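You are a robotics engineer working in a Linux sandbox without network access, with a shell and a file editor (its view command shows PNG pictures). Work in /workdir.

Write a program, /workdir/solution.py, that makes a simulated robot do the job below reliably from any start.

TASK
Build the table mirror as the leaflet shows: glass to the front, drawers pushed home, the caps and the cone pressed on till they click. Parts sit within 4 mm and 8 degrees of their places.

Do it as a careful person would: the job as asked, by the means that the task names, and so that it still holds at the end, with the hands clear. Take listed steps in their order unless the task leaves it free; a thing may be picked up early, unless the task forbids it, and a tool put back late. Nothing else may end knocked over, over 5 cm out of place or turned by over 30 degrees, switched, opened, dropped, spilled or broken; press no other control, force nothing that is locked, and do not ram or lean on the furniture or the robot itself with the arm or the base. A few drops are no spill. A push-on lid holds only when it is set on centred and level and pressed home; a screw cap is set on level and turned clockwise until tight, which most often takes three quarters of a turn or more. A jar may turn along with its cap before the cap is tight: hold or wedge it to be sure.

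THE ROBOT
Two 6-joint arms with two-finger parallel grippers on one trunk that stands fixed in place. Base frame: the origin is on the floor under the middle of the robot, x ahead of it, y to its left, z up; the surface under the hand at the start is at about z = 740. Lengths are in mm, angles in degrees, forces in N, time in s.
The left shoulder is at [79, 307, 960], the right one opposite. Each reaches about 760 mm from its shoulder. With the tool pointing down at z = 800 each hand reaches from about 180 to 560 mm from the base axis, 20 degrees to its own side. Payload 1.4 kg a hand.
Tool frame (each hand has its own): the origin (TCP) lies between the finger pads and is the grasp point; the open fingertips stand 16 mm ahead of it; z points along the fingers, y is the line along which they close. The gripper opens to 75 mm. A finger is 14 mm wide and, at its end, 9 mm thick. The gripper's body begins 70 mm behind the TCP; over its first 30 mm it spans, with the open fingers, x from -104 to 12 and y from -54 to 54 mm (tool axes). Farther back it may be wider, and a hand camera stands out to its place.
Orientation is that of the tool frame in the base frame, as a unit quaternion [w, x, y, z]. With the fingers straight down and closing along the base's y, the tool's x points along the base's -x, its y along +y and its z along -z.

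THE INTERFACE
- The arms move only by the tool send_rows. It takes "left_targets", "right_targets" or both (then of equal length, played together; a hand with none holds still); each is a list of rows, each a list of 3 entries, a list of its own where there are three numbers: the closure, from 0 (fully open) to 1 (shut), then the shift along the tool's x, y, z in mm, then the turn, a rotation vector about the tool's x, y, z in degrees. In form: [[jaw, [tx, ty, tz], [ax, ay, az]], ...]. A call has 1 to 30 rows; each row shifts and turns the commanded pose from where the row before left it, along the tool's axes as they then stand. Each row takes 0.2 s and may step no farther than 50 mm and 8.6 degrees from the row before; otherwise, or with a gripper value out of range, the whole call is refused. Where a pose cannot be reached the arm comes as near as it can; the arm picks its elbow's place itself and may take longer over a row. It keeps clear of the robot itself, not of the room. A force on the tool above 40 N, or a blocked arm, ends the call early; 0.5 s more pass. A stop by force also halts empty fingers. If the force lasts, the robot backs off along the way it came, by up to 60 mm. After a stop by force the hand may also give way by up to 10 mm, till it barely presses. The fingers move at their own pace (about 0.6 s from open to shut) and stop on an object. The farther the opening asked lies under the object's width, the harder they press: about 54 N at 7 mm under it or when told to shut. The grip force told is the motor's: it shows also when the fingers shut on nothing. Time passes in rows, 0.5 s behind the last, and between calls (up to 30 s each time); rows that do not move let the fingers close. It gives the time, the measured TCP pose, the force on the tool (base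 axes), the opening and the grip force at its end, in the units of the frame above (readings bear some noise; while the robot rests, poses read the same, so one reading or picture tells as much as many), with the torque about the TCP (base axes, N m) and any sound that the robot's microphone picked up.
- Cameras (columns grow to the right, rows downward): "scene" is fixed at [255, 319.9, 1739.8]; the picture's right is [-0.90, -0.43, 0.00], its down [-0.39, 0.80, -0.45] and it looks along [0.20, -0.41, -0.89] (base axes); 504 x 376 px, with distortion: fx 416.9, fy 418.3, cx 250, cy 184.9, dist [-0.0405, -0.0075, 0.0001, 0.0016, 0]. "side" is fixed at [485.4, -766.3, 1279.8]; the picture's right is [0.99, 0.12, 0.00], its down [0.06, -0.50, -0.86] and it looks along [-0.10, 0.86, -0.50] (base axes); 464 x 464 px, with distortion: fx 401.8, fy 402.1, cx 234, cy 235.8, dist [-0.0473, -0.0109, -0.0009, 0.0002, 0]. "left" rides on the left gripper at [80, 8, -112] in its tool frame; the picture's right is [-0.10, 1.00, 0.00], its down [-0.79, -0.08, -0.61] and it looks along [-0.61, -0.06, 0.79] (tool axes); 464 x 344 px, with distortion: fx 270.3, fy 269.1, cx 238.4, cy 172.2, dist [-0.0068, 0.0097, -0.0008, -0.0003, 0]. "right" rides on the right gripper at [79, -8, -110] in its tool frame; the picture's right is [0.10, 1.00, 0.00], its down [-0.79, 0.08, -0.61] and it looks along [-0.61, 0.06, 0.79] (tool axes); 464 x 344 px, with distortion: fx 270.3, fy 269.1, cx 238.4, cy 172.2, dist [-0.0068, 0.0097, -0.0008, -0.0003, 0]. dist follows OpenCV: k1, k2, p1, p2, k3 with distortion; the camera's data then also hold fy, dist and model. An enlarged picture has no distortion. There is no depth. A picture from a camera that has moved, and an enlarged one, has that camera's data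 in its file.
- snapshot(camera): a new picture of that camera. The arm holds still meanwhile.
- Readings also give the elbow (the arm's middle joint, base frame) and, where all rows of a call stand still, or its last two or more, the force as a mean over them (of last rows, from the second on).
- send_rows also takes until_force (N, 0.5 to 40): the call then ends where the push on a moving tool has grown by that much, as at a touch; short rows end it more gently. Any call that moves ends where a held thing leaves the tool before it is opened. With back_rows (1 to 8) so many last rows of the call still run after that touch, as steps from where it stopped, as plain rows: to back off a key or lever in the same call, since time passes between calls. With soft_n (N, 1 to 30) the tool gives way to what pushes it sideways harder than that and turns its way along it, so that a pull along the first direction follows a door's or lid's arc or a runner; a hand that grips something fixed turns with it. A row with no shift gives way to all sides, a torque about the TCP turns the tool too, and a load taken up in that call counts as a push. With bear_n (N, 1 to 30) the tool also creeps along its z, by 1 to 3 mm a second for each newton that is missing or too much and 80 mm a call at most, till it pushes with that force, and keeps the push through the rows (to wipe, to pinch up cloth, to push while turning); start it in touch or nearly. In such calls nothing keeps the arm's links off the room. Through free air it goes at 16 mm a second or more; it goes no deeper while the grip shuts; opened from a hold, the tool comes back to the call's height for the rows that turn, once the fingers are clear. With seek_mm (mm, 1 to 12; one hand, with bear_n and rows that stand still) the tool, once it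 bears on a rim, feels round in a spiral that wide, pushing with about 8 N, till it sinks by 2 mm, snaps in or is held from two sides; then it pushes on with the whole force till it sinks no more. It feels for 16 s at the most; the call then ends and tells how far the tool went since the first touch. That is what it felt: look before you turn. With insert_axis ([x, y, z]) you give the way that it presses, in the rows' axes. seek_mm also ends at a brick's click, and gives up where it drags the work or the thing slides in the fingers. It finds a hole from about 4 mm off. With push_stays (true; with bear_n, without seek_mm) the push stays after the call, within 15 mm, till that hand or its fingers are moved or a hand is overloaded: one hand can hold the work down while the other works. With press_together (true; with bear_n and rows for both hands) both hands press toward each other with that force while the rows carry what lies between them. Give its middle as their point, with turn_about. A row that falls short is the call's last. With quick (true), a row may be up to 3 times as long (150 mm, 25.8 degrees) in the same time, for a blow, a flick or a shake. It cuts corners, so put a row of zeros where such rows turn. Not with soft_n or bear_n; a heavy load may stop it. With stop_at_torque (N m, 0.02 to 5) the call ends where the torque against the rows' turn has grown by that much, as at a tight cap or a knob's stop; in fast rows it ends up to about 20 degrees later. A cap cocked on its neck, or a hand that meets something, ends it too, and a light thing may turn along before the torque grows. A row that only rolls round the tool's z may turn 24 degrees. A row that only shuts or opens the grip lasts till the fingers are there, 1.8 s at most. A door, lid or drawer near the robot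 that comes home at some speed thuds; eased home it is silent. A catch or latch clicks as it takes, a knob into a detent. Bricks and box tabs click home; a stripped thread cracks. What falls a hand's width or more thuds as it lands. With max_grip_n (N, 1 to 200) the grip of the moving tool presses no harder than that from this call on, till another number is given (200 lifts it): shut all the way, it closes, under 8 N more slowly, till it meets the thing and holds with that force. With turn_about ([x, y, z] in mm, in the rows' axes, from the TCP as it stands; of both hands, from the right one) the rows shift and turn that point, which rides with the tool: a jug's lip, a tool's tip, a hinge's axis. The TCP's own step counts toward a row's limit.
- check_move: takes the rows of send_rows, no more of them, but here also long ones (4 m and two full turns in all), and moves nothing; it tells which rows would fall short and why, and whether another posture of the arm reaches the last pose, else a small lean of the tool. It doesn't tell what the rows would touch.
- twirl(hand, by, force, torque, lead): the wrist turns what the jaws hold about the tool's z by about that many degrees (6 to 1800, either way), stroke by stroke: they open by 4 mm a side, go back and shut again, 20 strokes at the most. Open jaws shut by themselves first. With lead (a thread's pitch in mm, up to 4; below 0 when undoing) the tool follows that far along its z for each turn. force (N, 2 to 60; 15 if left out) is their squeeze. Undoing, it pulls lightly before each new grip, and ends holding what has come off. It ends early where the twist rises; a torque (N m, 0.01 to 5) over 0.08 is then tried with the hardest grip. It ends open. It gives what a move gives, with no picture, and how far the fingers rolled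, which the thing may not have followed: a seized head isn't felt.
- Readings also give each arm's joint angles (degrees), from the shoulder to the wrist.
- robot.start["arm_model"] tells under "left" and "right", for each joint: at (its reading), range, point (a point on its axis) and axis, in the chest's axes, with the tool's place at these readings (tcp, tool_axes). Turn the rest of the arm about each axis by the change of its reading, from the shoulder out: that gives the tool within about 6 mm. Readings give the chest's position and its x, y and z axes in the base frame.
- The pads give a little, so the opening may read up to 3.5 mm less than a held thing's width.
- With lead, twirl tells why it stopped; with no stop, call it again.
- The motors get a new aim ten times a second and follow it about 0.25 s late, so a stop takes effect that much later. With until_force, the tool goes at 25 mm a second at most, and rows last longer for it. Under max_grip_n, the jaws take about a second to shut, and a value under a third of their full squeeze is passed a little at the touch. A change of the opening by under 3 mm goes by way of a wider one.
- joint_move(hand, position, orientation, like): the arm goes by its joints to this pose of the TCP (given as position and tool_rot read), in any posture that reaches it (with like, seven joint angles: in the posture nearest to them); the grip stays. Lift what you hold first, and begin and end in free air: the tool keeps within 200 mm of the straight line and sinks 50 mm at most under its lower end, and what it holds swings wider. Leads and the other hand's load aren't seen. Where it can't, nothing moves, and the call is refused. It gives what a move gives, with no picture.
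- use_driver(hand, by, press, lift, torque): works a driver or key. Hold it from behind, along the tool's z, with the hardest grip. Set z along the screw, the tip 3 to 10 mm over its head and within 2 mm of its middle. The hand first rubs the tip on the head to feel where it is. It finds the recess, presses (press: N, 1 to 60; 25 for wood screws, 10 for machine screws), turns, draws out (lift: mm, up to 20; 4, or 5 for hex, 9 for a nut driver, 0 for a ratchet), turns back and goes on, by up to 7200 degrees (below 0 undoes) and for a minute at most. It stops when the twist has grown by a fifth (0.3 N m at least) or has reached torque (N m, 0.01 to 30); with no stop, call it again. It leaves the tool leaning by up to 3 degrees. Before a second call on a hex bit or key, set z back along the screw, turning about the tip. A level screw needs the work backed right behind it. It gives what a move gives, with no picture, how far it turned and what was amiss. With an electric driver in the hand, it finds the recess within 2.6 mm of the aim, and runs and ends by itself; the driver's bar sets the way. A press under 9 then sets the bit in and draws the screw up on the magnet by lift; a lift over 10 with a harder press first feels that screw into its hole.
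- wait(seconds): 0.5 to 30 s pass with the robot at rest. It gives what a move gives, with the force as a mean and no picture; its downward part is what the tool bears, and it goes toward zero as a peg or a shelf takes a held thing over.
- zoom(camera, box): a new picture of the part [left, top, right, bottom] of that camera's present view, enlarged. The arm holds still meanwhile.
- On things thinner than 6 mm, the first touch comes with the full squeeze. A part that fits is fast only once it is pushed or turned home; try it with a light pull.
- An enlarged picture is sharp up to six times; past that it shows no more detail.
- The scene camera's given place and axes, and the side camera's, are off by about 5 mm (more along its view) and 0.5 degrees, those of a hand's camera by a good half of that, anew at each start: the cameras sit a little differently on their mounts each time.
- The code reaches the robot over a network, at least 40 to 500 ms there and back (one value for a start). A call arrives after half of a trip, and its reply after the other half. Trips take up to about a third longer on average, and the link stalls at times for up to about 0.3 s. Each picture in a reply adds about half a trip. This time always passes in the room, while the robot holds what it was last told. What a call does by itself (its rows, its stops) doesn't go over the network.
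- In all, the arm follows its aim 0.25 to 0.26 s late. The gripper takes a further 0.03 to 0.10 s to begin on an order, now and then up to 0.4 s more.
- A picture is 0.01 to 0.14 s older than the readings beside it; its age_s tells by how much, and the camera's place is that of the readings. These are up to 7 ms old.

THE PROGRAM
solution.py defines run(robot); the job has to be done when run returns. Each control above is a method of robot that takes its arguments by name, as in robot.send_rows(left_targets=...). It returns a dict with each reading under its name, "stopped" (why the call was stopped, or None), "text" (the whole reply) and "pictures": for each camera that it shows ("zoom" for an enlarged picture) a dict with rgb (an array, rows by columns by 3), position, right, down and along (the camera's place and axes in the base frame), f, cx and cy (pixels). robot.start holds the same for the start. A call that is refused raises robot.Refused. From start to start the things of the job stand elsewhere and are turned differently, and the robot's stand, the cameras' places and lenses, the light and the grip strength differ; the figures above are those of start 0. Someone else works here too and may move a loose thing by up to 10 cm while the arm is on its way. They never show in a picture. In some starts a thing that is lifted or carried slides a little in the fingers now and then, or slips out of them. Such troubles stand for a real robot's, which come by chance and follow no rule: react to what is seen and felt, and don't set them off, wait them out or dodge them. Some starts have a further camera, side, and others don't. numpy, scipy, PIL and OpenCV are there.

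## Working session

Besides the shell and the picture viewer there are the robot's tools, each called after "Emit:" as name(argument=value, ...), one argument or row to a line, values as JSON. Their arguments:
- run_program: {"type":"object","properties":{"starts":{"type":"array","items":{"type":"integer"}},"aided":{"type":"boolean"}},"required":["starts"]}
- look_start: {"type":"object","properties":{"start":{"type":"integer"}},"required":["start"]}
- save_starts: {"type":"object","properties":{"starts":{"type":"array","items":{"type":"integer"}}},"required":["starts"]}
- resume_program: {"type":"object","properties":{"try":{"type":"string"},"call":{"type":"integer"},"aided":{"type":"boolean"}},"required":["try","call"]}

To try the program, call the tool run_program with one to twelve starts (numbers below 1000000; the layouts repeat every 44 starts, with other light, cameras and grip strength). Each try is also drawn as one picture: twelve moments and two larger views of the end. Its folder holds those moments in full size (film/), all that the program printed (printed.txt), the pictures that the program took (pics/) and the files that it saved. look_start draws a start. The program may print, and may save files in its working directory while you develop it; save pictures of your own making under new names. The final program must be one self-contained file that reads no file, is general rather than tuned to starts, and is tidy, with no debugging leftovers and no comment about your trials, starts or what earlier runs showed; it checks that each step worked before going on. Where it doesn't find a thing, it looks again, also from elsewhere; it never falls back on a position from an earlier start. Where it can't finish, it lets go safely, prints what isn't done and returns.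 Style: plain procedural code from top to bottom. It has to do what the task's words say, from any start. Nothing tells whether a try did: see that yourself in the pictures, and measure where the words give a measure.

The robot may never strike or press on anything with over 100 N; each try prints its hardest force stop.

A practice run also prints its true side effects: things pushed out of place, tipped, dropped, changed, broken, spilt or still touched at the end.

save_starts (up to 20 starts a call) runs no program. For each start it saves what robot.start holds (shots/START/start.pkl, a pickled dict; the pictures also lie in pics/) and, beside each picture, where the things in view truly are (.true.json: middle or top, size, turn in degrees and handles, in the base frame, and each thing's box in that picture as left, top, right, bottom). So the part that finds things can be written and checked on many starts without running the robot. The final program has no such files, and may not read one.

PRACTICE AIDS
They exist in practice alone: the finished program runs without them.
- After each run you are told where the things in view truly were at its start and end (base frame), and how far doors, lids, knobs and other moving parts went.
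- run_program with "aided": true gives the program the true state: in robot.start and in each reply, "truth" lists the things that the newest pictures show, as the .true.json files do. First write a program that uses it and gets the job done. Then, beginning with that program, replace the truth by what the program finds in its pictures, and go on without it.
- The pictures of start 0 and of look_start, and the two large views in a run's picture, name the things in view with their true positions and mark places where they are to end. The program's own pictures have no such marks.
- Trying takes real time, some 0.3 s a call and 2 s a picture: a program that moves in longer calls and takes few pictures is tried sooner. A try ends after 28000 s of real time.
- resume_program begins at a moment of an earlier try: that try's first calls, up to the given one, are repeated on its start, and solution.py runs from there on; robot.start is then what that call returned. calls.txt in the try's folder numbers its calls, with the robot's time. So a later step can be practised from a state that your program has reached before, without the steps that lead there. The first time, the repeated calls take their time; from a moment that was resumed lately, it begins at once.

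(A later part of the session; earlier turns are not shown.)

```bash
cd /workdir; cat src/job.py | sed -n 1,330p
```

```text
from plan import *

MOST_TROUBLES = 10

# ---------------------------------------------------------------- getting to know the table

def loose():
    """The things that should lie on the table, the big ones first."""
    names = ['chest', *DRAWERS, 'stand', 'mirror', 'post 1', 'post 2', 'dish', 'cone', 'cap 1', 'cap 2']
    return [name for name in names if name not in SEATED and name != HELD.get('name')]


def survey():
    """Park the arms and find the things with the fixed cameras."""
    for hand in SIDE:
        park(hand)
    names = loose()
    for camera in [camera for camera in ('scene', 'side') if camera in JOB['robot'].start['pictures']]:
        view = overview(camera) if names else None
        if view is not None:
            take_stock(view, names)
            note_elbow_room()
        names = [name for name in names if name not in PLACE]
    if 'board' not in PLACE:
        raise Trouble('the felt board is not found')


def calibrate(hand):
    """Learn where the hand and its camera truly are from looks at the board."""
    s, cov, good = SIDE[hand], None, 0
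    park(OTHER[hand])
    for x, y, heading, gap in ((190, -20, 15, 75), (70, -40, 55, 52), (170, -60, -20, 75), (120, 0, 35, 75), (220, -70, 0, 75)):
        T = viewpoint(hand, apply(PLACE['board'], (-s * x, y, 20)), (310, 340, 280), [-s * heading], (6, 16, 26))
        if T is None:
            continue
        ARM[hand]['gap'] = gap
        travel(hand, T)
        if good < 2:
            cov = tune_mount(hand, cov)
        good += look(hand) == 'found'
        if good == 3:
            ARM[hand]['tuned'] = True
            return
    raise Trouble(f'the {hand} camera cannot make out the board')


def require(*names):
    """Search with the hands' cameras for those of the things that the fixed cameras do not show."""
    for hand, s in SIDE.items():
        for x, y, heading in ((0, -60, 30), (0, 110, 50), (200, 110, 0), (200, -70, 0), (330, 0, -45), (-130, 0, 70)):
            missing = [name for name in names if name not in PLACE and name != HELD.get('name')]
            if not missing:
                return
            T = viewpoint(hand, apply(PLACE['board'], (-s * x, y, 0)), (300, 360), -s * (heading + np.array([0, 25, -25])))
            if T is not None and HELD.get('hand', hand) == hand:
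                go_to_look(hand, T)
                if look(hand) == 'found':
                    take_stock(JOB['views'][0], missing)
                    note_elbow_room()
    missing = [name for name in names if name not in PLACE and name != HELD.get('name')]
    if missing:
        PHANTOMS.clear()
        raise Trouble('not found: ' + ', '.join(missing))


def views_round(spot, headings, count):
    """Hands and poses for looking at a spot from different sides; the hand that is out already comes first."""
    hands, views = sorted(SIDE, key=lambda hand: -np.abs(read_joints(hand) - PARKED).max()), []
    for heading in headings:
        poses = ((hand, viewpoint(hand, spot, (260, 310, 380), heading + np.array([0, 12, -12]), (12, 24, 0, 36))) for hand in hands)
        views += [view for view in poses if view[1] is not None][:1]
        if len(views) == count:
            break
    return views


def go_to_look(hand, T):
    park(OTHER[hand])
    ARM[hand]['gap'] = 75
    travel(hand, T)


def examine(name):
    """Look closely, from two sides, at how a part lies."""
    spot, views = middle_of(*thing(name)), []
    for hand, T in views_round(spot, (30, -30, 70, -70, 0, 110, -110), 4):
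        if len(views) < 2 and not out_of_sight(hand, T, spot, [name]):
            go_to_look(hand, T)
            if look(hand, near=spot + (shape_of(name)['radius'] + 12) * box((-0.8, 0.8), (-0.8, 0.8), (-0.5, 0.5))) == 'found':
                views.append(JOB['views'][-1])
    UNSURE.discard(name)
    if views:
        seek(views, name, [(spot, UP)], True)
    if name not in PLACE:
        PHANTOMS.append(spot)
        raise Trouble(f'the {name} is not where it seemed to be')


# ---------------------------------------------------------------- taking and putting down

def take(name, plan, lift=None):
    hand, way = plan['hand'], plan['way']

    def stops():
        part = PLACE[name] @ plan['turn']
        return stops_of(part, way, lift_of(name, part) if lift is None else lift)

    park(OTHER[hand])
    ARM[hand]['gap'] = opening(name, way)
    for _ in range(4):
        travel(hand, stops()[2])
        verdict = look(hand, name, apply(stops()[0], box((-25, 25), (-35, 35), (-15, 15))), True)
        if verdict != 'found' and JOB.get('missed') != name:
            JOB['missed'] = name
            raise Trouble(f'the {name} is not seen where it was')
        if np.less(gap_between(tool_pose(hand), stops()[2]), (9, 5)).all():
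            break
    JOB['missed'] = None
    if reach_cost(hand, stops()) > plan['cost'] + 5:
        raise Trouble(f'the {name} lies too far out for this grip')
    ARM[hand]['way out'] = stops()[2]
    if slide(hand, stops()[2] @ pose((0, 0, 3)), stops()[0] @ pose((0, 0, -7)), step=8, until_force=18):
        raise Trouble(f'the hand met something on its way to the {name}')
    look(hand, name)
    held, lifted, _ = stops()
    move_to(hand, held, 5)
    play(hand, [[1.0, [0, 0, 0], [0, 0, 0]]], max_grip_n=40)
    if not max(way['width'] - 5.5, 1.0) < read_gap(hand) < way['width'] + 2.5:
        PHANTOMS.extend([middle_of(*thing(name))] * (verdict != 'found'))
        forget(name)
        raise Trouble(f'the fingers did not close on the {name}')
    off = inv(tool_pose(hand)) @ held
    off = pose(off[:3, 3] * (1, 0, 1), rotvec(off) * (0, 1, 0))
    HELD.update(hand=hand, name=name, T=off @ inv(way['G']), way=way)
    forget(name)
    ARM[hand]['way out'] = lifted
    slide(hand, lifted, step=7)


def see_place(onto, near=()):
    """Look at the held part and its place; the chest is watched by the free hand too, whose view is the wider."""
    hand = HELD['hand']
    if onto and look(OTHER[hand], 'chest', anew=True) != 'found':
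        raise Trouble(f"the place for the {HELD['name']} is not where it was")
    look(hand, 'chest' if onto else 'board', near)
    if onto and len(near):
        look_across(OTHER[hand], near)


def approach(goal, shift, onto=()):
    """Bring the held part before its goal, along -shift; goal gives the part's pose from what is known at the time."""
    hand, name = HELD['hand'], HELD['name']

    def tool():
        return shifted(goal(), shift + 6 * unit(shift)) @ inv(HELD['T'])

    park(OTHER[hand])
    travel(hand, stand_off(hand, tool()))
    if onto:
        watch(tool())
    see_place(onto)
    if (np.isinf(reach_cost(hand, stops_of(goal(), HELD['way'], shift)))
            or place_room(hand, name, HELD['way'], goal(), shift, list(onto)) < 0):
        raise Trouble(f'the {name} cannot be put there as it lies in the fingers')
    travel(hand, tool())


def line_up(goal, shift, spots, onto=(), rough=False):
    """Hold the part clear of its goal by the shift, and correct by sight till these spots of it are true."""
    hand, out = HELD['hand'], unit(shift)
    for tries in range(4):
        see_place(onto, np.vstack([apply(goal(), spots), apply(held_pose(), spots)]))
        T = shifted(goal(), shift) @ inv(HELD['T'])
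        ARM[hand]['way out'] = shifted(T, 3 * out)
        off = np.linalg.norm(np.cross(apply(held_pose(), spots) - apply(goal(), spots), out), axis=1).max()
        if tries == 3 or (off < 1.3 and tries) or (off < 3 and rough):
            return
        slide(hand, shifted(T, 3 * out), shifted(T, -2 * out), step=3)


def insert(part, shift, beyond, limit, radius):
    """Ease the held part to this pose, and so far beyond, circling at the mouth so that it does not catch there.

    A part that bears on a rim from above skids away from the shoulder, so the circle draws toward that.
    Ends where the arm stays behind by more than the limit; gives the way that the part has still to go.
    """
    hand, T, out = HELD['hand'], part @ inv(HELD['T']), unit(shift)
    depth = np.linalg.norm(shift) - CLEAR
    u, inward = unit(np.cross(out, (1, 2, 3))), out[2] * toward_shoulder(hand, T)
    stops = [shifted(T, out * (depth + 2 - 6.5 * s) + inward * max(0.4, 3 * s - 1.2)
                     + radius * min(1, 6 * s, 6 - 6 * s) * (u * np.cos(19 * s) + np.cross(out, u) * np.sin(19 * s)))
             for s in np.linspace(0, 1, 22)]
    for left in np.linspace(max(depth - 7, -beyond), -beyond, 1 + int(np.ceil(max(depth - 9, 0) / 16))):
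        lag = -push(hand, *stops, shifted(T, left * out)) @ out
        stops = []
        if lag > limit:
            break
    return left + lag


def hook_in(part):
    """Set the held dish into its ring: one edge first, along to the wall, then level. Gives the way still to go."""
    hand, T = HELD['hand'], part @ inv(HELD['T'])

    def tipped(toward, angle, shift, height):
        edge = part[:3, 3] + 22 * toward
        return motion(np.r_[shift * toward + height * UP, angle * np.cross(UP, toward)], edge) @ T

    ahead = unit(np.cross(T[:3, 1], UP))
    toward = max(ahead, -ahead, key=lambda way: margin_of(joints_for(hand, tipped(way, 9, -4, 2))))
    path = ((9, -4, 8), (9, -4, 1), (9, 3.5, 1), (3, 3, 0.5), (0, 1.5, -1.5))
    return -1.5 - push(hand, *(tipped(toward, *stop) for stop in path), step=5)[2]


def let_go():
    """Take the push off the part, open the fingers and stand back."""
    hand, way = HELD['hand'], HELD['way']
    if ARM[hand].get('aim') is not None:
        slide(hand, tool_pose(hand), step=2)
    HELD.clear()
    ARM[hand]['way out'] = tool_pose(hand) @ way['back']
    set_gap(hand, way['width'] + 10)
    slide(hand, ARM[hand]['way out'], step=9)


def put_down(goal):
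    hand, name, lift = HELD['hand'], HELD['name'], lift_of(HELD['name'], goal)
    approach(lambda: goal, lift)
    low = shifted(goal, max(2 - over_ground(hand_at(hand, goal @ inv(HELD['T']), read_gap(hand))[:2]), 0) * UP)
    line_up(lambda: low, lift, shape_of(name)['corners'], rough=name != 'mirror')
    push(hand, shifted(low, 0.8 * lift) @ inv(HELD['T']), shifted(low, -1.5 * UP) @ inv(HELD['T']))
    let_go()
    PLACE[name] = goal
    settle_on(name, goal, leeway(name, 2, 2) + spread(0, 0, 1, 0.5, 0.5, 0))
    if tilt_of(goal) > 3:
        examine(name)
    elif look(hand, name, apply(goal, shape_of(name)['corners']), True) in ('gone', 'unclear'):
        raise Trouble(f'the {name} does not stand where it was put')


def put_by(name, avoid=None):
    """Put a part, which may be in the hand already, at a free place and facing the robot as far as may be."""
    if HELD and HELD['name'] != name:
        put_by(HELD['name'], avoid)
    goals, costs = spare_poses(name, avoid)
    plan = None if lies_flat(name) else plan_carry(name, goals, costs + askew(goals) * (kind_of(name) not in ROUND), 20 * UP)
    plan = plan or (plan_rescue(name) if name != 'chest' else None)
    if plan is None:
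        JOB['cramped'] = True
        raise Trouble(f'the {name} cannot be put by')
    if not HELD:
        take(name, plan)
    put_down(plan['goal'])


def fetch(name, goals, costs, shift, onto=()):
    """Take a part so that it can be brought to one of the goals, putting it by on the way if need be."""
    if HELD and HELD['name'] != name:
        put_by(HELD['name'], lane_of(PLACE['chest']) if onto else None)
    for detours in range(5):
        plan = plan_carry(name, goals, costs, shift, onto)
        awkward = plan is None or (plan['cost'] > np.min(costs) + 7 and not detours)
        detour = plan_detour(name, goals, costs, shift, onto) if awkward else None
        if detour and (plan is None or detour['cost'] + 2 < plan['cost']):
            plan = detour
        if plan is None and (lies_flat(name) or not detours and (HELD or kind_of(name) not in STAND_SEATS)):
            put_by(name)
            continue
        if plan is None:
            break
        if not HELD:
            take(name, plan)
        if plan is not detour:
            return plan['goal']
        put_down(plan['goal'])
    JOB['cramped'] = bool(onto)
    raise Trouble(f'the {name} cannot be brought to its place')


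# ---------------------------------------------------------------- checking the parts on the chest

SURE = 0.45     # the score from which one view of a part is enough
# how a part may lie off its seat (spreads along and about the chest's axes)
PLAY = {'drawer': (0.7, 4, 0.25, 0.3, 0.3, 0.7), 'cone': (2, 2, 2, 3, 3, 0.01), 'dish': (2, 2, 1.5, 4, 4, 0.01),
        'post': (1, 1, 3, 1.5, 1.5, 1), 'mirror': (4, 0.8, 1.5, 2, 1, 0.7), 'cap': (2, 2, 2.5, 3, 3, 0.01)}
# how far off its seat it may be seen
GOOD_ENOUGH = {'drawer': (4, 2, 4), 'cone': (4, 4, 5), 'dish': (3.5, 3.5, 3), 'post': (4, 4, 4), 'mirror': (2.5, 5, 5), 'cap': (4.5, 4.5, 6)}


def seat_near(name, at):
    """The seat for a part that is nearest to this pose on the chest."""
    seats = [seat @ turn for seat in seats_of(name) for turn in twins(name)]
    return min(seats, key=lambda seat: sum(gap_between(seat, at)))


def settled(name, at):
    """The seat of a part that was measured at this pose; the mirror and the drawers keep what they have of their play."""
    seat = seat_near(name, at)
    free = {'mirror': (1, 0, 0), 'drawer': (0, at[1, 3] < seat[1, 3], 0)}.get(kind_of(name), 0)
    return shifted(seat, (at - seat)[:3, 3] * free)


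def sits_well(name, at):
    seat = seat_near(name, at)
    off = middle_of(shape_of(name), at) - middle_of(shape_of(name), seat)
    if name in DRAWERS and off[1] > 0:     # it cannot have passed its stop
        off[1] /= 3
    turn = tilt_of(at) if kind_of(name) in ROUND else gap_between(seat, at)[1]
    return np.linalg.norm(off / GOOD_ENOUGH[kind_of(name)]) < 1 and turn < 6


def inspect(names, hand=None):
    """See that the parts sit as they should, from where the hand is or else from other sides.

    Those that do count as done; the others stay where they are seen, or are lost.
    """
    best, absent = dict.fromkeys(names, (0, None)), set()
    headings = yaw_of(PLACE['chest']) + np.array([90, 55, 125, 20, 160, -90, -55, -125, -10, -170])
    for hand, T in [(hand, None)] * bool(hand) + views_round(apply(PLACE['chest'], (0, 0, 80)), headings, 3):
        unsure = [name for name, (score, at) in best.items() if score < SURE or not sits_well(name, at)]
        if not unsure:
            break
        if T is not None:
            go_to_look(hand, T)
        near = np.vstack([apply(PLACE[name], shape_of(name)['corners']) for name in unsure])
        verdict = look(hand, 'chest', near, True)
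        if verdict == 'gone' and T is not None:
            raise Trouble('the chest is not where it was')
        for name in unsure * (verdict == 'found'):
            at, score, plain = measure(name, SEATED[name], spread(*PLAY[kind_of(name)]))
```

```bash
cd /workdir; cat src/job.py | sed -n 331,640p
```

```text
            if score > max(best[name][0], FOUND):
                best[name] = score, at
            elif plain:
                absent.add(name)
    for name, (score, at) in best.items():
        if at is None and name in absent:
            unseat(name)
        elif at is None or sits_well(name, at):
            set_on_chest(name, SEATED[name] if at is None else settled(name, at))
            DONE.add(name)
        else:
            set_on_chest(name, at)
            DONE.discard(name)
    amiss = [name for name in names if name not in DONE]
    if amiss:
        raise Trouble('not well seated: ' + ', '.join(amiss))


# ---------------------------------------------------------------- the leaflet's steps

def in_lane(chest, names, margin):
    """Those of the loose parts that lie in the room which the work needs round the chest, or within a margin of it."""
    lane = lane_of(chest)[:, None, :2]
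    return [name for name in names if name in PLACE and name not in SEATED
            and np.linalg.norm(lane - apply(PLACE[name], shape_of(name)['probes'])[:, :2], axis=2).min() < margin]


def set_chest():
    """Stand the chest where the work on it is easy, with the dish out of the way; elsewhere, if it was cramped."""
    cramped = JOB.pop('cramped', False)
    for name in in_lane(PLACE['chest'], DRAWERS, 9)[:cramped * (JOB['troubles'] % 2)]:
        return put_by(name, lane_of(PLACE['chest']))
    poses = board_poses(12, range(-60, 61, 10))
    costs = chest_costs(poses) + 12 * cramped * alike(poses, PLACE['chest'], 0.3, 40)
    present = chest_costs(PLACE['chest'][None])[0] if tilt_of(PLACE['chest']) < 2 and not cramped else np.inf
    stays = present <= costs.min() + (20 if SEATED else 4)
    best = PLACE['chest'] if stays else poses[costs.argmin()]
    for name in in_lane(best, ['dish'], 22):
        put_by(name, lane_of(best))
    if not stays:
        near = alike(poses, best, 0.2, 25) & (costs < costs.min() + 3)
        put_down(fetch('chest', poses[near], costs[near], 20 * UP))


def went_in(name, part, shift, attempt):
    """Try to put the held part in its seat; a cap or the cone is pressed on till it clicks."""
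    hand, kind = HELD['hand'], kind_of(name)
    JOB['heard'] = ''
    if kind == 'drawer':
        room = min(distance_between(finger, thing('chest')) for finger in hand_at(hand, part @ inv(HELD['T']), 58)[:2])
        return insert(part, shift, np.clip(1.2 * room - 3, -6, 8), 2.8 + 0.4 * attempt, 1.6) < 9
    if kind == 'dish':
        return hook_in(part) < 1.3 + attempt
    left = insert(part, shift, 1.5, 4, min(1.6 + 0.5 * attempt, 3) if kind != 'mirror' else 0.4)
    if kind in ('post', 'mirror'):
        return left < 7
    for press in (3.5, 5.5, 7.5, 9.5):
        if left < DEPTH[kind] - 2 and 'snap' not in JOB['heard']:
            push(hand, shifted(part, -press * UP) @ inv(HELD['T']))
    return 'snap' in JOB['heard'] or (left < 2.5 and attempt > 0)


def slide_mirror(hand, x):
    """Slide the held mirror, which is so far off the middle, along its tabs."""
    if abs(x) > 0.7:
        move_to(hand, shifted(tool_pose(hand), 1.5 * UP - x * PLACE['chest'][:3, 0]), 1.5, 0.8)


def bring(name, seat):
    """Fetch a part, put it in its seat and let go of it; gives the hand that did so."""
    kind = kind_of(name)
    spots = {'drawer': box((-29, 29), (DRAWER_LENGTH,), (0, 31)), 'post': square((0, 0), 7, (0, 22)),
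             'mirror': box((-80, 80), (0,), (-TAB_HALF,))}.get(kind, circle(shape_of(name)['half'][0], 0, n=8))
    onto = ['chest'] + [n for n in SEATED if kind in ('mirror', 'cap') and kind_of(n) in ('post', 'mirror') and n != name]
    unseat(name)
    entry, shift = entry_of(name, seat)
    goals = PLACE['chest'] @ entry @ twins(name)
    goal = fetch(name, goals, np.zeros(len(goals)), PLACE['chest'][:3, :3] @ shift, onto)
    entry = entry @ twins(name)[np.abs(goals - goal).sum(axis=(1, 2)).argmin()]
    hand = HELD['hand']
    closing = unit((inv(PLACE['chest']) @ goal @ inv(HELD['T']))[:3, 1] * (1, 1, 0))
    across = {'drawer': (1, 0, 0), 'mirror': (-1, 0, 0)}.get(kind, closing)
    other = unit(np.cross(shift, across))
    approach(lambda: PLACE['chest'] @ entry, PLACE['chest'][:3, :3] @ shift, onto)
    for attempt, (a, b) in enumerate([(0, 0), (0, 0), (0, 2), (0, -2), (1.5, 0), (-1.5, 0), (0, 4), (0, -4)]):
        aside = pose(a * np.array(across) + b * other * (0.6 if kind == 'drawer' else 1))
        line_up(lambda: PLACE['chest'] @ aside @ entry, PLACE['chest'][:3, :3] @ shift, spots, onto)
        if went_in(name, PLACE['chest'] @ aside @ entry, PLACE['chest'][:3, :3] @ shift, attempt):
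            if name == 'mirror':
                see_place(onto, apply(held_pose(), spots))
                slide_mirror(hand, (inv(PLACE['chest']) @ held_pose())[0, 3])
            at = inv(PLACE['chest']) @ held_pose()
            set_on_chest(name, shifted(seat, (0, (at - seat)[1, 3], 0)) if kind == 'drawer' else entry)
            let_go()
            if kind in ('cone', 'cap') and JOB['heard'].rfind('snap') <= JOB['heard'].rfind('pop'):
                raise Trouble(f'the {name} has not clicked on')
            return hand
        slide(hand, ARM[hand]['way out'], step=4)
    put_by(name)
    raise Trouble(f'the {name} does not go into its seat')


def plan_push(name):
    """The best hand, and its pose in the drawer's frame, for pushing on the drawer's knob with shut fingers."""
    home, options = PLACE['chest'] @ seats_of(name)[0], [(np.inf, None, None)]
    for aside, pitch, lean in [(0, 54, 0), *box((-90, -65, 65, 90), (0, 18, 34), (0, 15, 30))]:
        G = pose((0, 0, 17), (lean, 0, 0)) @ tool_down((0, 0, 0), 90 + aside, pitch) @ pose((0, 0, -11))
        G = shifted(G, (0, -13 - apply(G, box((-7, 7), (-10, 10), (7, 15)))[:, 1].max(), 0))
        stops = [home @ shifted(G, (0, 3, 0))] + [PLACE[name] @ shifted(G, (0, -14, z)) for z in (0, 25)]
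        for hand in SIDE:
            cost = reach_cost(hand, stops) + np.abs(joints_for(hand, stops[1]) - read_joints(hand)).max() / 50 + abs(lean - 15) / 40
            if cost < min(options, key=lambda option: option[0])[0] and room_round(hand_at(hand, stops[0], 0), [name]) > 1.5:
                room = min(min(room_round(hand_at(hand, T, 0)[2:]), trunk_room(hand, T), arm_room(hand, T),
                               over_ground(hand_at(hand, T, 0)[2:]) - 6,
                               room_round(hand_at(hand, T, 0)[:2], ['chest', *SEATED])) for T in stops)
                options.append((cost + room_cost(room), hand, G))
    cost, hand, G = min(options, key=lambda option: option[0])
    if np.isinf(cost):
        JOB['cramped'] = True
        raise Trouble(f'the {name} cannot be reached to push it home')
    return hand, G


def see_drawer(hand, name):
    """Measure a drawer that stands out of its bay."""
    if look(hand, 'chest', apply(PLACE[name], box((-36, 36), (-15, 25), (0, 40))), True) != 'found':
        raise Trouble('the chest is not where it was')
    at, score, _ = measure(name, SEATED[name], spread(0.8, 5, 1.5, 3, 0.4, 0.8))
    if score < FOUND:
        unseat(name)
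        raise Trouble(f'the {name} is not seen in its bay')
    set_on_chest(name, at)


def push_home(name):
    """Push a drawer by its knob to its stop; the light chest may give way a little."""
    home = seats_of(name)[0]
    hand, G = plan_push(name)
    park(OTHER[hand])
    ARM[hand]['gap'] = 0
    travel(hand, PLACE[name] @ shifted(G, (0, -20, 22)))
    if look(hand, 'chest', anew=True) in ('gone', 'unclear'):
        raise Trouble('the chest is not where it was')
    ARM[hand]['way out'] = PLACE[name] @ shifted(G, (0, -20, 22))
    slide(hand, PLACE[name] @ shifted(G, (0, -14, 0)), step=6)
    move_to(hand, PLACE[name] @ shifted(G, (0, -7, 0)), 4)
    out = max((home - SEATED[name])[1, 3], 0)
    for y in np.linspace(-out, 3 + min(JOB['troubles'], 3), int(out / 20) + 2)[1:]:
        if push(hand, PLACE['chest'] @ home @ shifted(G, (0, y, 0))) @ PLACE['chest'][:3, 1] > 7:
            break
    set_on_chest(name, home)
    slide(hand, PLACE[name] @ shifted(G, (0, -14, 0)), PLACE[name] @ shifted(G, (0, -20, 22)), step=6)


def in_bay(name):
    """Whether a drawer lies deep enough in its bay to be pushed home."""
    at = inv(PLACE['chest'] @ seats_of(name)[0]) @ PLACE[name]
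    return abs(at[0, 3]) < 5 and -62 < at[1, 3] < 4 and abs(at[2, 3]) < 11 and np.linalg.norm(rotvec(at)) < 14


def fit_drawer(name):
    if name not in SEATED:
        see_drawer(bring(name, seats_of(name)[0]), name)
    push_home(name)
    inspect([name])


def centre_mirror():
    """Slide the mirror along its tabs to the middle."""
    seat, x = seats_of('mirror')[0], SEATED['mirror'][0, 3]
    unseat('mirror')
    plan = plan_carry('mirror', (PLACE['chest'] @ seat)[None], 0, UP, ['chest', *SEATED])
    if plan is None:
        raise Trouble('the mirror cannot be reached')
    take('mirror', dict(plan, turn=np.eye(4)), 0.5 * UP)
    slide_mirror(plan['hand'], x)
    set_on_chest('mirror', seat)
    let_go()


def fit_mirror():
    seat = seats_of('mirror')[0]
    off = (inv(PLACE['chest']) @ PLACE['mirror'] - seat)[:3] if 'mirror' in PLACE else np.inf
    if (np.abs(off) < [(0.2, 0.2, 0.2, 13), (0.2, 0.2, 0.2, 4), (0.2, 0.2, 0.2, 4)]).all():
        set_on_chest('mirror', inv(PLACE['chest']) @ PLACE['mirror'])
        centre_mirror()
    else:
        bring('mirror', seat)
    inspect(['mirror'])


def waiting(kind):
    return [name for name in PARTS if kind_of(name) == kind and name not in DONE]


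def vacant(kind):
    """The seats for this kind of part in which none is done."""
    taken = [SEATED[name][0, 3] for name in DONE if kind_of(name) == kind]
    return [seat for seat in SEATS[kind] if all(abs(x - seat[0, 3]) > 30 for x in taken)]


def bother(name, seat):
    """How ill it suits to go on with this part and seat.

    What is begun comes first, then what is easy; but the farther socket comes before the nearer, whose post would bar the way.
    """
    if name == HELD.get('name') or (name in SEATED and gap_between(SEATED[name], seat)[0] < 60):
        return -1000.0
    if kind_of(name) in ROUND:
        return np.linalg.norm((PLACE[name] - PLACE['chest'] @ seat)[:2, 3])
    entry, shift = entry_of(name, seat)
    errand = name, PLACE['chest'] @ entry @ twins(name), 0, PLACE['chest'][:3, :3] @ shift, ['chest']
    plan = plan_carry(*errand) or plan_detour(*errand)
    cost = plan['cost'] if plan else 1000
    return cost - (kind_of(name) == 'post') * np.linalg.norm(apply(PLACE['chest'], seat[:3, 3]) - PLACE.get('stand', seat)[:3, 3]) / 10


def next_step():
    """Do the first step of the leaflet that is still open; tells whether there was one."""
    kind = next((kind for kind in ('drawer', 'cone', 'dish', 'post', 'mirror', 'cap') if waiting(kind)), None)
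    if HELD.get('name') == 'chest':
        put_by('chest')
    require('chest', *waiting(kind))
    for name in sorted(UNSURE & set(PLACE)):
        examine(name)
    for name in DRAWERS:
        if name in PLACE and name not in SEATED and in_bay(name):
            set_on_chest(name, inv(PLACE['chest']) @ PLACE[name])
    if all(name in DRAWERS or (name in DONE and kind_of(name) != 'post') for name in SEATED) and JOB.pop('chest unset', False):
        set_chest()
    elif kind == 'drawer':
        fit_drawer(min(waiting(kind), key=lambda name: bother(name, seats_of(name)[0])))
    elif kind == 'mirror':
        fit_mirror()
    elif kind:
        name, seat = min(((name, seat) for name in waiting(kind) for seat in vacant(kind)), key=lambda pair: bother(*pair))
        inspect([name], bring(name, seat))
    else:
        inspect(PARTS[1:])
    return kind is not None


def recover():
    """Get the hands out of the way and take a new look at everything."""
    command('wait', seconds=1.0)
    if HELD and not still_held():
        HELD.clear()
    for hand in SIDE:
        way_out = ARM[hand].pop('way out', None)
        if way_out is not None:
            set_gap(hand, ARM[hand]['gap'])
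            slide(hand, way_out, step=6)
        if np.abs(read_joints(hand) - PARKED).max() > 4 and tool_pose(hand)[2, 3] < 960:
            slide(hand, raised(hand, tool_pose(hand), np.clip(990 - tool_pose(hand)[2, 3], 0, 90)), step=10)
    survey()
    for hand in SIDE:
        if not ARM[hand].get('tuned'):
            calibrate(hand)
    JOB['chest unset'] = True


def lay_down():
    """Lower what is held, however it lies in the fingers, on to the freest place in reach, and let go of it."""
    hand, name = HELD['hand'], HELD['name']
    corners = apply(held_pose(), shape_of(name)['corners'])
    parts = np.array([shifted(held_pose(), spot - np.r_[corners.mean(axis=0)[:2], corners[:, 2].min()])
                      for spot in board_poses(20, (0,))[:, :3, 3]])
    tools = parts @ inv(HELD['T'])
    T = tools[(reach_cost(hand, [tools, along(tools, 30 * UP)]) - np.minimum(free_room(name, parts), 50)).argmin()]
    travel(hand, shifted(T, 30 * UP))
    slide(hand, shifted(T, -2 * UP), step=3, until_force=8)
    let_go()


def wind_up():
    """Put down what is still held and take the hands away."""
    for action in (recover, lambda: HELD and put_by(HELD['name']), lambda: HELD and lay_down(), recover):
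        try:
            action()
        except Trouble as trouble:
            print('Trouble:', trouble)


def run(robot):
    cv2.setNumThreads(1)
    begin(robot)
    most_done = 0
    while JOB['troubles'] < MOST_TROUBLES:
        try:
            recover()
            while next_step():
                if len(DONE) > most_done:
                    most_done, JOB['troubles'] = len(DONE), 0
            for hand in SIDE:
                park(hand)
            print('The mirror is built.')
            return
        except Trouble as trouble:
            print('Trouble:', trouble)
            JOB['troubles'] += 1
    wind_up()
    print('Not done:', ', '.join(name for name in PARTS[1:] if name not in DONE) or 'the last check')
```

```bash
cd /workdir; cat src/cell.py; grep -n "drops" src/*.py
```

```text
from find import *
from kin import *


# ---------------------------------------------------------------- the robot, and where its hands truly are

JOB = {}       # the robot, its last readings, its cameras
ARM = {}       # for each hand: its calibration, its camera's mount, the opening asked
HELD = {}      # the part in a hand: hand, name, pose in the tool's frame, way of holding it
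DONE = set()   # the parts that are known to sit as they should
ROOM_MIDDLE = pose((400, 0, FELT_Z))
DRIFT = 0.2    # degrees by which a joint's error wanders with the posture


class Trouble(Exception):
    """A step did not go as planned."""


def command(control, **arguments):
    try:
        reply = getattr(JOB['robot'], control)(**arguments)
    except JOB['robot'].Refused as refusal:
        raise Trouble(f'the robot refused: {refusal}')
    if 'left_position' in reply:
        JOB['now'] = reply
    JOB['heard'] += ' ' + str(reply.get('heard', ''))
    return reply


def read_pose(hand):
    w, x, y, z = JOB['now'][hand + '_tool_rot']
    T = shifted(np.eye(4), JOB['now'][hand + '_position'])
    T[:3, :3] = Rotation.from_quat([x, y, z, w]).as_matrix()
    return T


def read_joints(hand):
    return inverse(hand, read_pose(hand))


def read_gap(hand):
    return JOB['now'][hand + '_finger_gap']


def errors_of(x):
    """Joint, tool and base errors in a calibration vector."""
    return x[:6] + x[6:12], pose(x[12:15], x[15:18]), ROOM_MIDDLE @ pose(x[18:21], x[21:]) @ inv(ROOM_MIDDLE)


def pose_at(hand, q, x=None):
    """The tool's true pose at these joint readings."""
    joints, tool, base = errors_of(ARM[hand]['x'] if x is None else x)
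    return base @ forward(hand, q + joints) @ tool


def joints_for(hand, T):
    """The joint readings that truly give this tool pose, or these."""
    joints, tool, base = errors_of(ARM[hand]['x'])
    return inverse(hand, inv(base) @ T @ inv(tool)) - joints


def tool_pose(hand):
    return pose_at(hand, read_joints(hand))


def begin(robot):
    for store in (JOB, ARM, HELD, SEATED, DONE, PLACE, DOUBT, UNSURE, PHANTOMS):
        store.clear()
    JOB.update(robot=robot, now=robot.start, casts={}, fix={}, drops={}, heard='', troubles=0)
    command('wait', seconds=0.5)
    for hand in SIDE:
        view = take_view(hand)
        ARM[hand] = {'x': np.zeros(24), 'q': read_joints(hand), 'gap': 75.0,
                     'mount': inv(read_pose(hand)) @ view['told'], 'lens': {'K': view['K'], 'size': view['size']},
                     'P': spread(*[2.5] * 6, *[DRIFT] * 6, 2, 2, 3, 0.4, 0.4, 0.4, 9, 9, 5, 0.4, 0.4, 0.6)}


def hand_doubt(hand, pivot):
    """How the tool moves, about the pivot, with each number of the calibration; this ages with the posture."""
    arm, q = ARM[hand], read_joints(hand)
    fade = np.ones(24)
    fade[6:12] = np.exp(-0.02 - np.abs(q - arm['q']).max() / 25)
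    arm['x'], arm['q'] = arm['x'] * fade, q
    arm['P'] = arm['P'] * np.outer(fade, fade) + np.diag(DRIFT ** 2 * (1 - fade ** 2))
    back = inv(pose_at(hand, q))
    return np.array([as_vector(pose_at(hand, q, arm['x'] + 0.1 * d) @ back, pivot) / 0.1 for d in np.eye(24)]).T


def learn(hand, H, error, cov):
    """Take in a measured error of the tool's pose, with the covariance that is left of it."""
    arm = ARM[hand]
    before = H @ arm['P'] @ H.T
    gain = arm['P'] @ H.T @ np.linalg.inv(before)
    arm['x'] = arm['x'] + gain @ error
    arm['P'] = arm['P'] - gain @ (before - cov) @ gain.T


# ---------------------------------------------------------------- looking

def camera_pose(camera, told):
    return tool_pose(camera) @ ARM[camera]['mount'] if camera in ARM else JOB['fix'].get(camera, np.eye(4)) @ told


def take_view(camera, box=None):
    if box is None:
        view = make_view(command('snapshot', camera=camera)['pictures'][camera])
    else:
        view = make_view(command('zoom', camera=camera, box=[int(round(b)) for b in box])['pictures']['zoom'])
    view['cam'] = camera_pose(camera, view['told'])
    view.update(cast=np.median(JOB['casts'].get(camera, [(0, 0)]), axis=0).tolist(), shaded=camera in ARM)
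    return view


def sight_of(hand, T):
    """The view, without a picture, that the hand's camera has with the tool at T."""
    return dict(ARM[hand]['lens'], cam=T @ ARM[hand]['mount'])


def zoom_on(hand, pts):
    """An enlarged view that holds the points."""
    wide = sight_of(hand, tool_pose(hand))
    uv = np.clip(project(wide, pts)[0], 0, wide['size'])
    size = wide['size'] * np.clip((np.ptp(uv, axis=0) / wide['size']).max() * 1.2, 1 / 3.5, 1)
    corner = np.clip((uv.min(axis=0) + uv.max(axis=0) - size) / 2, 0, wide['size'] - size)
    return take_view(hand, np.r_[corner, corner + size])


def load_of(hand, T):
    """What the hand at pose T carries, as a list of (shape, pose)."""
    if HELD.get('hand') != hand:
        return []
    return moved(T @ HELD['T'], [(shape_of(HELD['name']), np.eye(4))] + riders_of(HELD['name']))


def held_pose():
    return tool_pose(HELD['hand']) @ HELD['T']


def hands_in_view():
    """The grippers, their load and the trunk, as (shape, pose, margin)."""
    parts = [part for hand in SIDE for part in gripper_at(tool_pose(hand), read_gap(hand)) + load_of(hand, tool_pose(hand))]
    return [part + (1.2,) for part in parts + [TRUNK]]


def match_room(views, name, slack, others, pivot, cov, start, move=np.eye(4)):
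    """Lay all known things on the views, from first guesses of their shared motion and of the named one's own."""
    names = [other for other in PLACE if other != name and other not in SEATED]
    riders = [rider for rider in unsteady() if rider in PLACE]
    groups = [firm_body(other) for other in [name] + names] + [[thing(rider)] for rider in riders]
    slacks = [slack] + [DOUBT[other] for other in names] + [spread(3, 3, 1.5, 1.5, 1.5, 1.5)] * len(riders)
    moves = [start, move] + [np.eye(4)] * len(names) + [move if name == 'chest' else np.eye(4)] * len(riders)
    fit = adjust(views, groups, slacks, others, pivot, cov, moves)
    return dict(fit, matched=fit['share'] @ fit['amount'])


def check_glass(view, others):
    """Turn the mirror's pose about if the view shows its painted back where the glass should be."""
    T = PLACE['mirror']
    pts = apply(T, along_y(np.vstack([circle(r, -5) for r in (20, 40)])))
    pts = pts[in_picture(view, project(view, pts)[0])]
    u, v = project(view, pts[unhidden(view, pts, [], others + screens(['mirror']))])[0].round().astype(int).T
    if len(u) > 20 and unit((T - view['cam'])[:3, 3]) @ T[:3, 1] > 0.4 and colour_map(view, 'rose')[v, u].mean() > 0.75:
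        PLACE['mirror'] = T @ ABOUT
        unseat('mirror')
        raise Trouble('the mirror faces the other way')


def check_knob(view, name, others):
    """Turn a drawer's pose about if the view shows its knob at the other end."""
    poses = [PLACE[name], PLACE[name] @ pose((0, DRAWER_LENGTH, 0)) @ ABOUT]
    fits = [locate([view], [(shape_of(name), T)], others + screens([name]), leeway(name, 2, 1.5), 600) for T in poses]
    own, about = (fit['amount'] * (fit['score'] - 0.3) for fit in fits)
    if about > 1.2 * own + 5:
        PLACE[name] = fits[1]['move'] @ poses[1]
        raise Trouble(f'the {name} faces the other way')


def look(hand, name='board', near=(), anew=False):
    """Find the hand's camera among the known things, the named one from it, and what the hand holds.

    near gives points worth an enlarged view; anew says that the thing may have been pushed about.
    Tells whether the thing is 'found', 'hidden' or 'gone', or whether the view is 'unclear'.
    """
    pivot = apply(tool_pose(hand), (-20, 0, -100))
    H = hand_doubt(hand, pivot)
    cov, slack = H @ ARM[hand]['P'] @ H.T, DOUBT[name] + anew * leeway(name, 1.5, 1)
    T, views, others = tool_pose(hand), [take_view(hand)], hands_in_view()
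    views[0]['mask'] = covered(views[0], [other[:2] for other in others[:-1]], 3)
    starts = search(views[0], [thing(n) for n in PLACE], others, pivot, 1.5 * cov, 4000, keep=2)
    fit = max((match_room(views, name, slack, others, pivot, cov, M) for _, M in starts), key=lambda f: f['matched'], default=None)
    verdict = 'found' if fit and fit['matched'] > max(40, 0.35 * fit['amount'].sum()) else 'unclear'
    shared, move = fit['moves'][:2] if verdict == 'found' else (np.eye(4), np.eye(4))
    if verdict == 'found' and anew:
        body = moved(shared, [thing(n) for n in body_of(name)])
        around = others + [(shape, shared @ at, grow) for shape, at, grow in screens(body_of(name))]
        seen = locate(views, body, around, slack + leeway(name, 5, 3.5))
        if seen['score'] > FOUND and seen['amount'] > 8:
            move = inv(shared) @ seen['move'] @ shared
            step = as_vector(move, middle_of(*thing(name)))
            slack = slack + np.outer(step, step)
        else:
            verdict = 'hidden' if outline(views[0], body, around)[2].sum() < 1.2 * shape_of(name)['radius'] / 4 else 'gone'
    if len(near) and verdict in ('found', 'hidden'):
        views.append(zoom_on(hand, apply(shared, near)))
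    if verdict != 'unclear':
        fit = match_room(views, name, slack, others, pivot, cov, shared, move)
        shared = fit['moves'][0]
        learn(hand, H, as_vector(inv(shared), pivot), fit['covs'][0])
    if verdict == 'found' and name != 'board':
        settle_on(name, fit['moves'][1] @ PLACE[name], fit['covs'][1])
    JOB['views'] = [dict(view, cam=inv(shared) @ view['cam']) for view in views]
    if verdict == 'found':
        JOB['casts'].setdefault(hand, []).append(cast_seen(JOB['views'][0], hands_in_view() + screens()))
    if verdict == 'found' and 'mirror' in PLACE:
        check_glass(JOB['views'][0], others)
    if verdict == 'found' and anew and name in DRAWERS and not lies_flat(name):
        check_knob(JOB['views'][0], name, others)
    if HELD.get('hand') == hand:
        find_held(inv(shared) @ T)
    return verdict


def measure(name, seat, play):
    """Find a part round a seat on the chest in the last look's views, given its play there.

    Gives its pose in the chest's frame, its score, and whether enough of it is in view to tell.
    """
    part = (shape_of(name), PLACE['chest'] @ seat)
    others = hands_in_view() + screens([name], -0.3)
    cov = cov_about(play, PLACE['chest'] @ pose(middle_of(part[0], seat)), middle_of(*part))
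    views = sorted(JOB['views'], key=lambda view: outline(view, [part], others)[2].sum())
    fit = locate(views, [part], others, cov, 1000, False)
    plain = outline(views[-1], [part], others)[2].sum() > 12
    return inv(PLACE['chest']) @ fit['move'] @ part[1], fit['score'], plain


def shift_held(T, fit):
    """Take in a fit of the held part; the mirror lies flat between the pads, which is surer than a view of its edge."""
    if fit['score'] > FOUND:
        at = inv(T) @ fit['move'] @ T @ HELD['T']
        if HELD['name'] == 'mirror':
            at = pose(turn=np.degrees(np.cross(at[:3, 1], (0, np.sign(at[1, 1]), 0)))) @ at
            at[1, 3] = 0
        HELD.update(T=at, way=dict(HELD['way'], G=inv(at)))


def find_held(T):
    """Measure in the last look's views how the held part lies in the fingers of the tool at T; it may have slid there."""
    part = load_of(HELD['hand'], T)
    others = [finger + (1.0,) for finger in gripper_at(T, read_gap(HELD['hand'])) + [TRUNK]] + screens()
    middle, aslant = middle_of(*part[0]), 6 if kind_of(HELD['name']) in ROUND else 0.6
    usual, slid = (cov_about(c, T, middle) for c in (spread(1, 0.7, 1, 0.6, 1.5, 0.6), spread(5, 0.7, 5, aslant, 9, 0.6)))
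    fit, wider = (locate(JOB['views'], part, others, cov, tries, False) for cov, tries in ((usual, 600), (slid, 3000)))
    shift_held(T, wider if wider['share'] > fit['share'] + 0.08 and wider['score'] > fit['score'] else fit)


def look_across(hand, near):
    """The holding hand's camera cannot tell well how far off things are: measure its load from this other hand."""
    view, T = zoom_on(hand, near), tool_pose(HELD['hand'])
    load = load_of(HELD['hand'], T)
    others = hands_in_view() + screens([name for name in body_of('chest') if name not in unsteady()])
    chest = locate([view], firm_body('chest'), others, spread(2.5, 2.5, 1.5, 0.3, 0.3, 0.8), 1500, False)
    if chest['score'] > FOUND:
        view['cam'] = inv(chest['move']) @ view['cam']
        ray = np.r_[3 * unit(near.mean(axis=0) - apply(T, ARM[HELD['hand']]['mount'][:3, 3])), 0, 0, 0]
        others = [finger + (2.0,) for finger in gripper_at(T, read_gap(HELD['hand']))] + screens()
        shift_held(T, locate([view], load, others, spread(0.8, 0.8, 0.8, 1, 1, 1) + np.outer(ray, ray), 1000, False))


def tune_mount(hand, cov):
    """Correct the camera's mount by where it sees the fingers; gives the covariance that is left."""
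    wide, T = take_view(hand), tool_pose(hand)
    parts = gripper_at(T, read_gap(hand))
    tips = apply(T, box((-20, 8), (-read_gap(hand) / 2 - 8, read_gap(hand) / 2 + 8), (-25, 15)))
    if cov is None:
        cov = cov_about(spread(3.5, 3.5, 3.5, 0.25, 0.25, 0.25), wide['cam'], middle_of(*parts[0]))
    fit = locate([zoom_on(hand, tips), wide], parts[:2], [parts[2] + (2.0,)], cov, 2500, False)
    if fit['share'] < 0.6:
        return cov
    ARM[hand]['mount'] = inv(T) @ inv(fit['move']) @ wide['cam']
    return 2 * fit['cov']


def fix_camera(camera, wide, view):
    """Correct a fixed camera's place by the known things; the first one, which finds the board, also by the trunk."""
    first, eye, cov = not JOB['fix'], view['cam'][:3, 3], spread(6, 6, 9, 0.5, 0.5, 0.5)
    slack, others = DOUBT.get('board', spread(10, 10, 0.05, 0.02, 0.02, 2)), [TRUNK + (15,)]
    fit = max((match_room([view], 'board', slack, others, eye, cov, M)
               for _, M in search(view, [thing(name) for name in PLACE], others, eye, cov)), key=lambda f: f['matched'])
    fix = inv(fit['moves'][0])
    back = inv(find_ledge(dict(wide, cam=fix @ wide['cam']))) if first else np.eye(4)
    JOB['fix'][camera], view['cam'] = back @ fix, back @ fix @ view['cam']
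    PLACE['board'], DOUBT['board'] = back @ fit['moves'][1] @ PLACE['board'], spread(0.7, 0.7, 0.1, 0.03, 0.03, 0.1)


def overview(camera):
    """A fixed camera's sharp view of the board and the table round it."""
    wide = take_view(camera)
    if 'board' not in PLACE:
        PLACE['board'], wide['cast'] = find_board(wide)
        if PLACE['board'] is None:
            del PLACE['board']
            return None
    ground = apply(PLACE['board'], box(np.linspace(-370, 370, 20), np.linspace(-200, 280, 13), (0,)))
    above = apply(PLACE['board'], box((-300, 300), (-150, 150), (130,)))
    uv = project(wide, ground)[0]
    uv = uv[in_picture(wide, uv)]
    size = wide['size'] * min(1, 1.15 * wide['K'][0, 0] / project(wide, PLACE['board'][:3, 3])[1])
    counts = np.ceil((np.ptp(uv, axis=0) - 4) / (size - 4)).astype(int)
    tiles = [wide]
    for x, y, _ in box(*(np.linspace(a, b, n) for a, b, n in zip(uv.min(axis=0), uv.max(axis=0) - size, counts)), (0,)):
        corner = np.clip((x, y), 0, wide['size'] - size)
        if ((uv > corner + 6) & (uv < corner + size - 6)).all(axis=1).any():
            tiles.append(take_view(camera, np.r_[corner, corner + size]))
    view = dict(joined(tiles, np.vstack([ground, above]), 1.2), cast=wide['cast'])
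    view['cast'] = cast_seen(view, [TRUNK + (15,)] + screens())
    JOB['casts'][camera] = [view['cast']]
    if camera not in JOB['fix']:
        fix_camera(camera, wide, view)
    return view


def take_stock(view, names):
    """See that the named things are where they were, and search the view for the others, which may have fallen."""
    for name in [name for name in names if name in PLACE]:
        group = body_of(name)
        fit = locate([view], [thing(n) for n in group], screens(group), DOUBT[name] + leeway(name, 3, 2))
        if fit['score'] > FOUND:
            settle_on(name, fit['move'] @ PLACE[name], fit['cov'])
        elif name != 'stand':
            forget(name)
    for name in [name for name in names if name not in PLACE]:
        fallen = kind_of(name) in FALLEN and (name in DOUBT or JOB['troubles'] > 0)
        seek([view], name, blobs(view, name, 8 if kind_of(name) in ROUND else 3) + JOB['drops'].get(name, []), fallen)
        if name not in PLACE and kind_of(name) == 'cap' and fallen:
            tops = [apply(PLACE[top], box(range(-75, 76, 15), range(-45, 46, 15), (0,))) for top in TOPS if top in PLACE]
            seek([view], name, [(spot, UP) for top in tops for spot in top], False)
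        if fallen:
            UNSURE.add(name)
src/cell.py:69:    JOB.update(robot=robot, now=robot.start, casts={}, fix={}, drops={}, heard='', troubles=0)
src/cell.py:334:        seek([view], name, blobs(view, name, 8 if kind_of(name) in ROUND else 3) + JOB['drops'].get(name, []), fallen)
src/debug.py:200:    JOB.update(robot=robot, now=robot.start, heard='', troubles=0); JOB.setdefault('drops', {}); JOB.setdefault('casts', {})
src/move.py:106:            JOB['drops'][HELD['name']] = [(middle_of(shape_of(HELD['name']), held_pose()), UP)]
```

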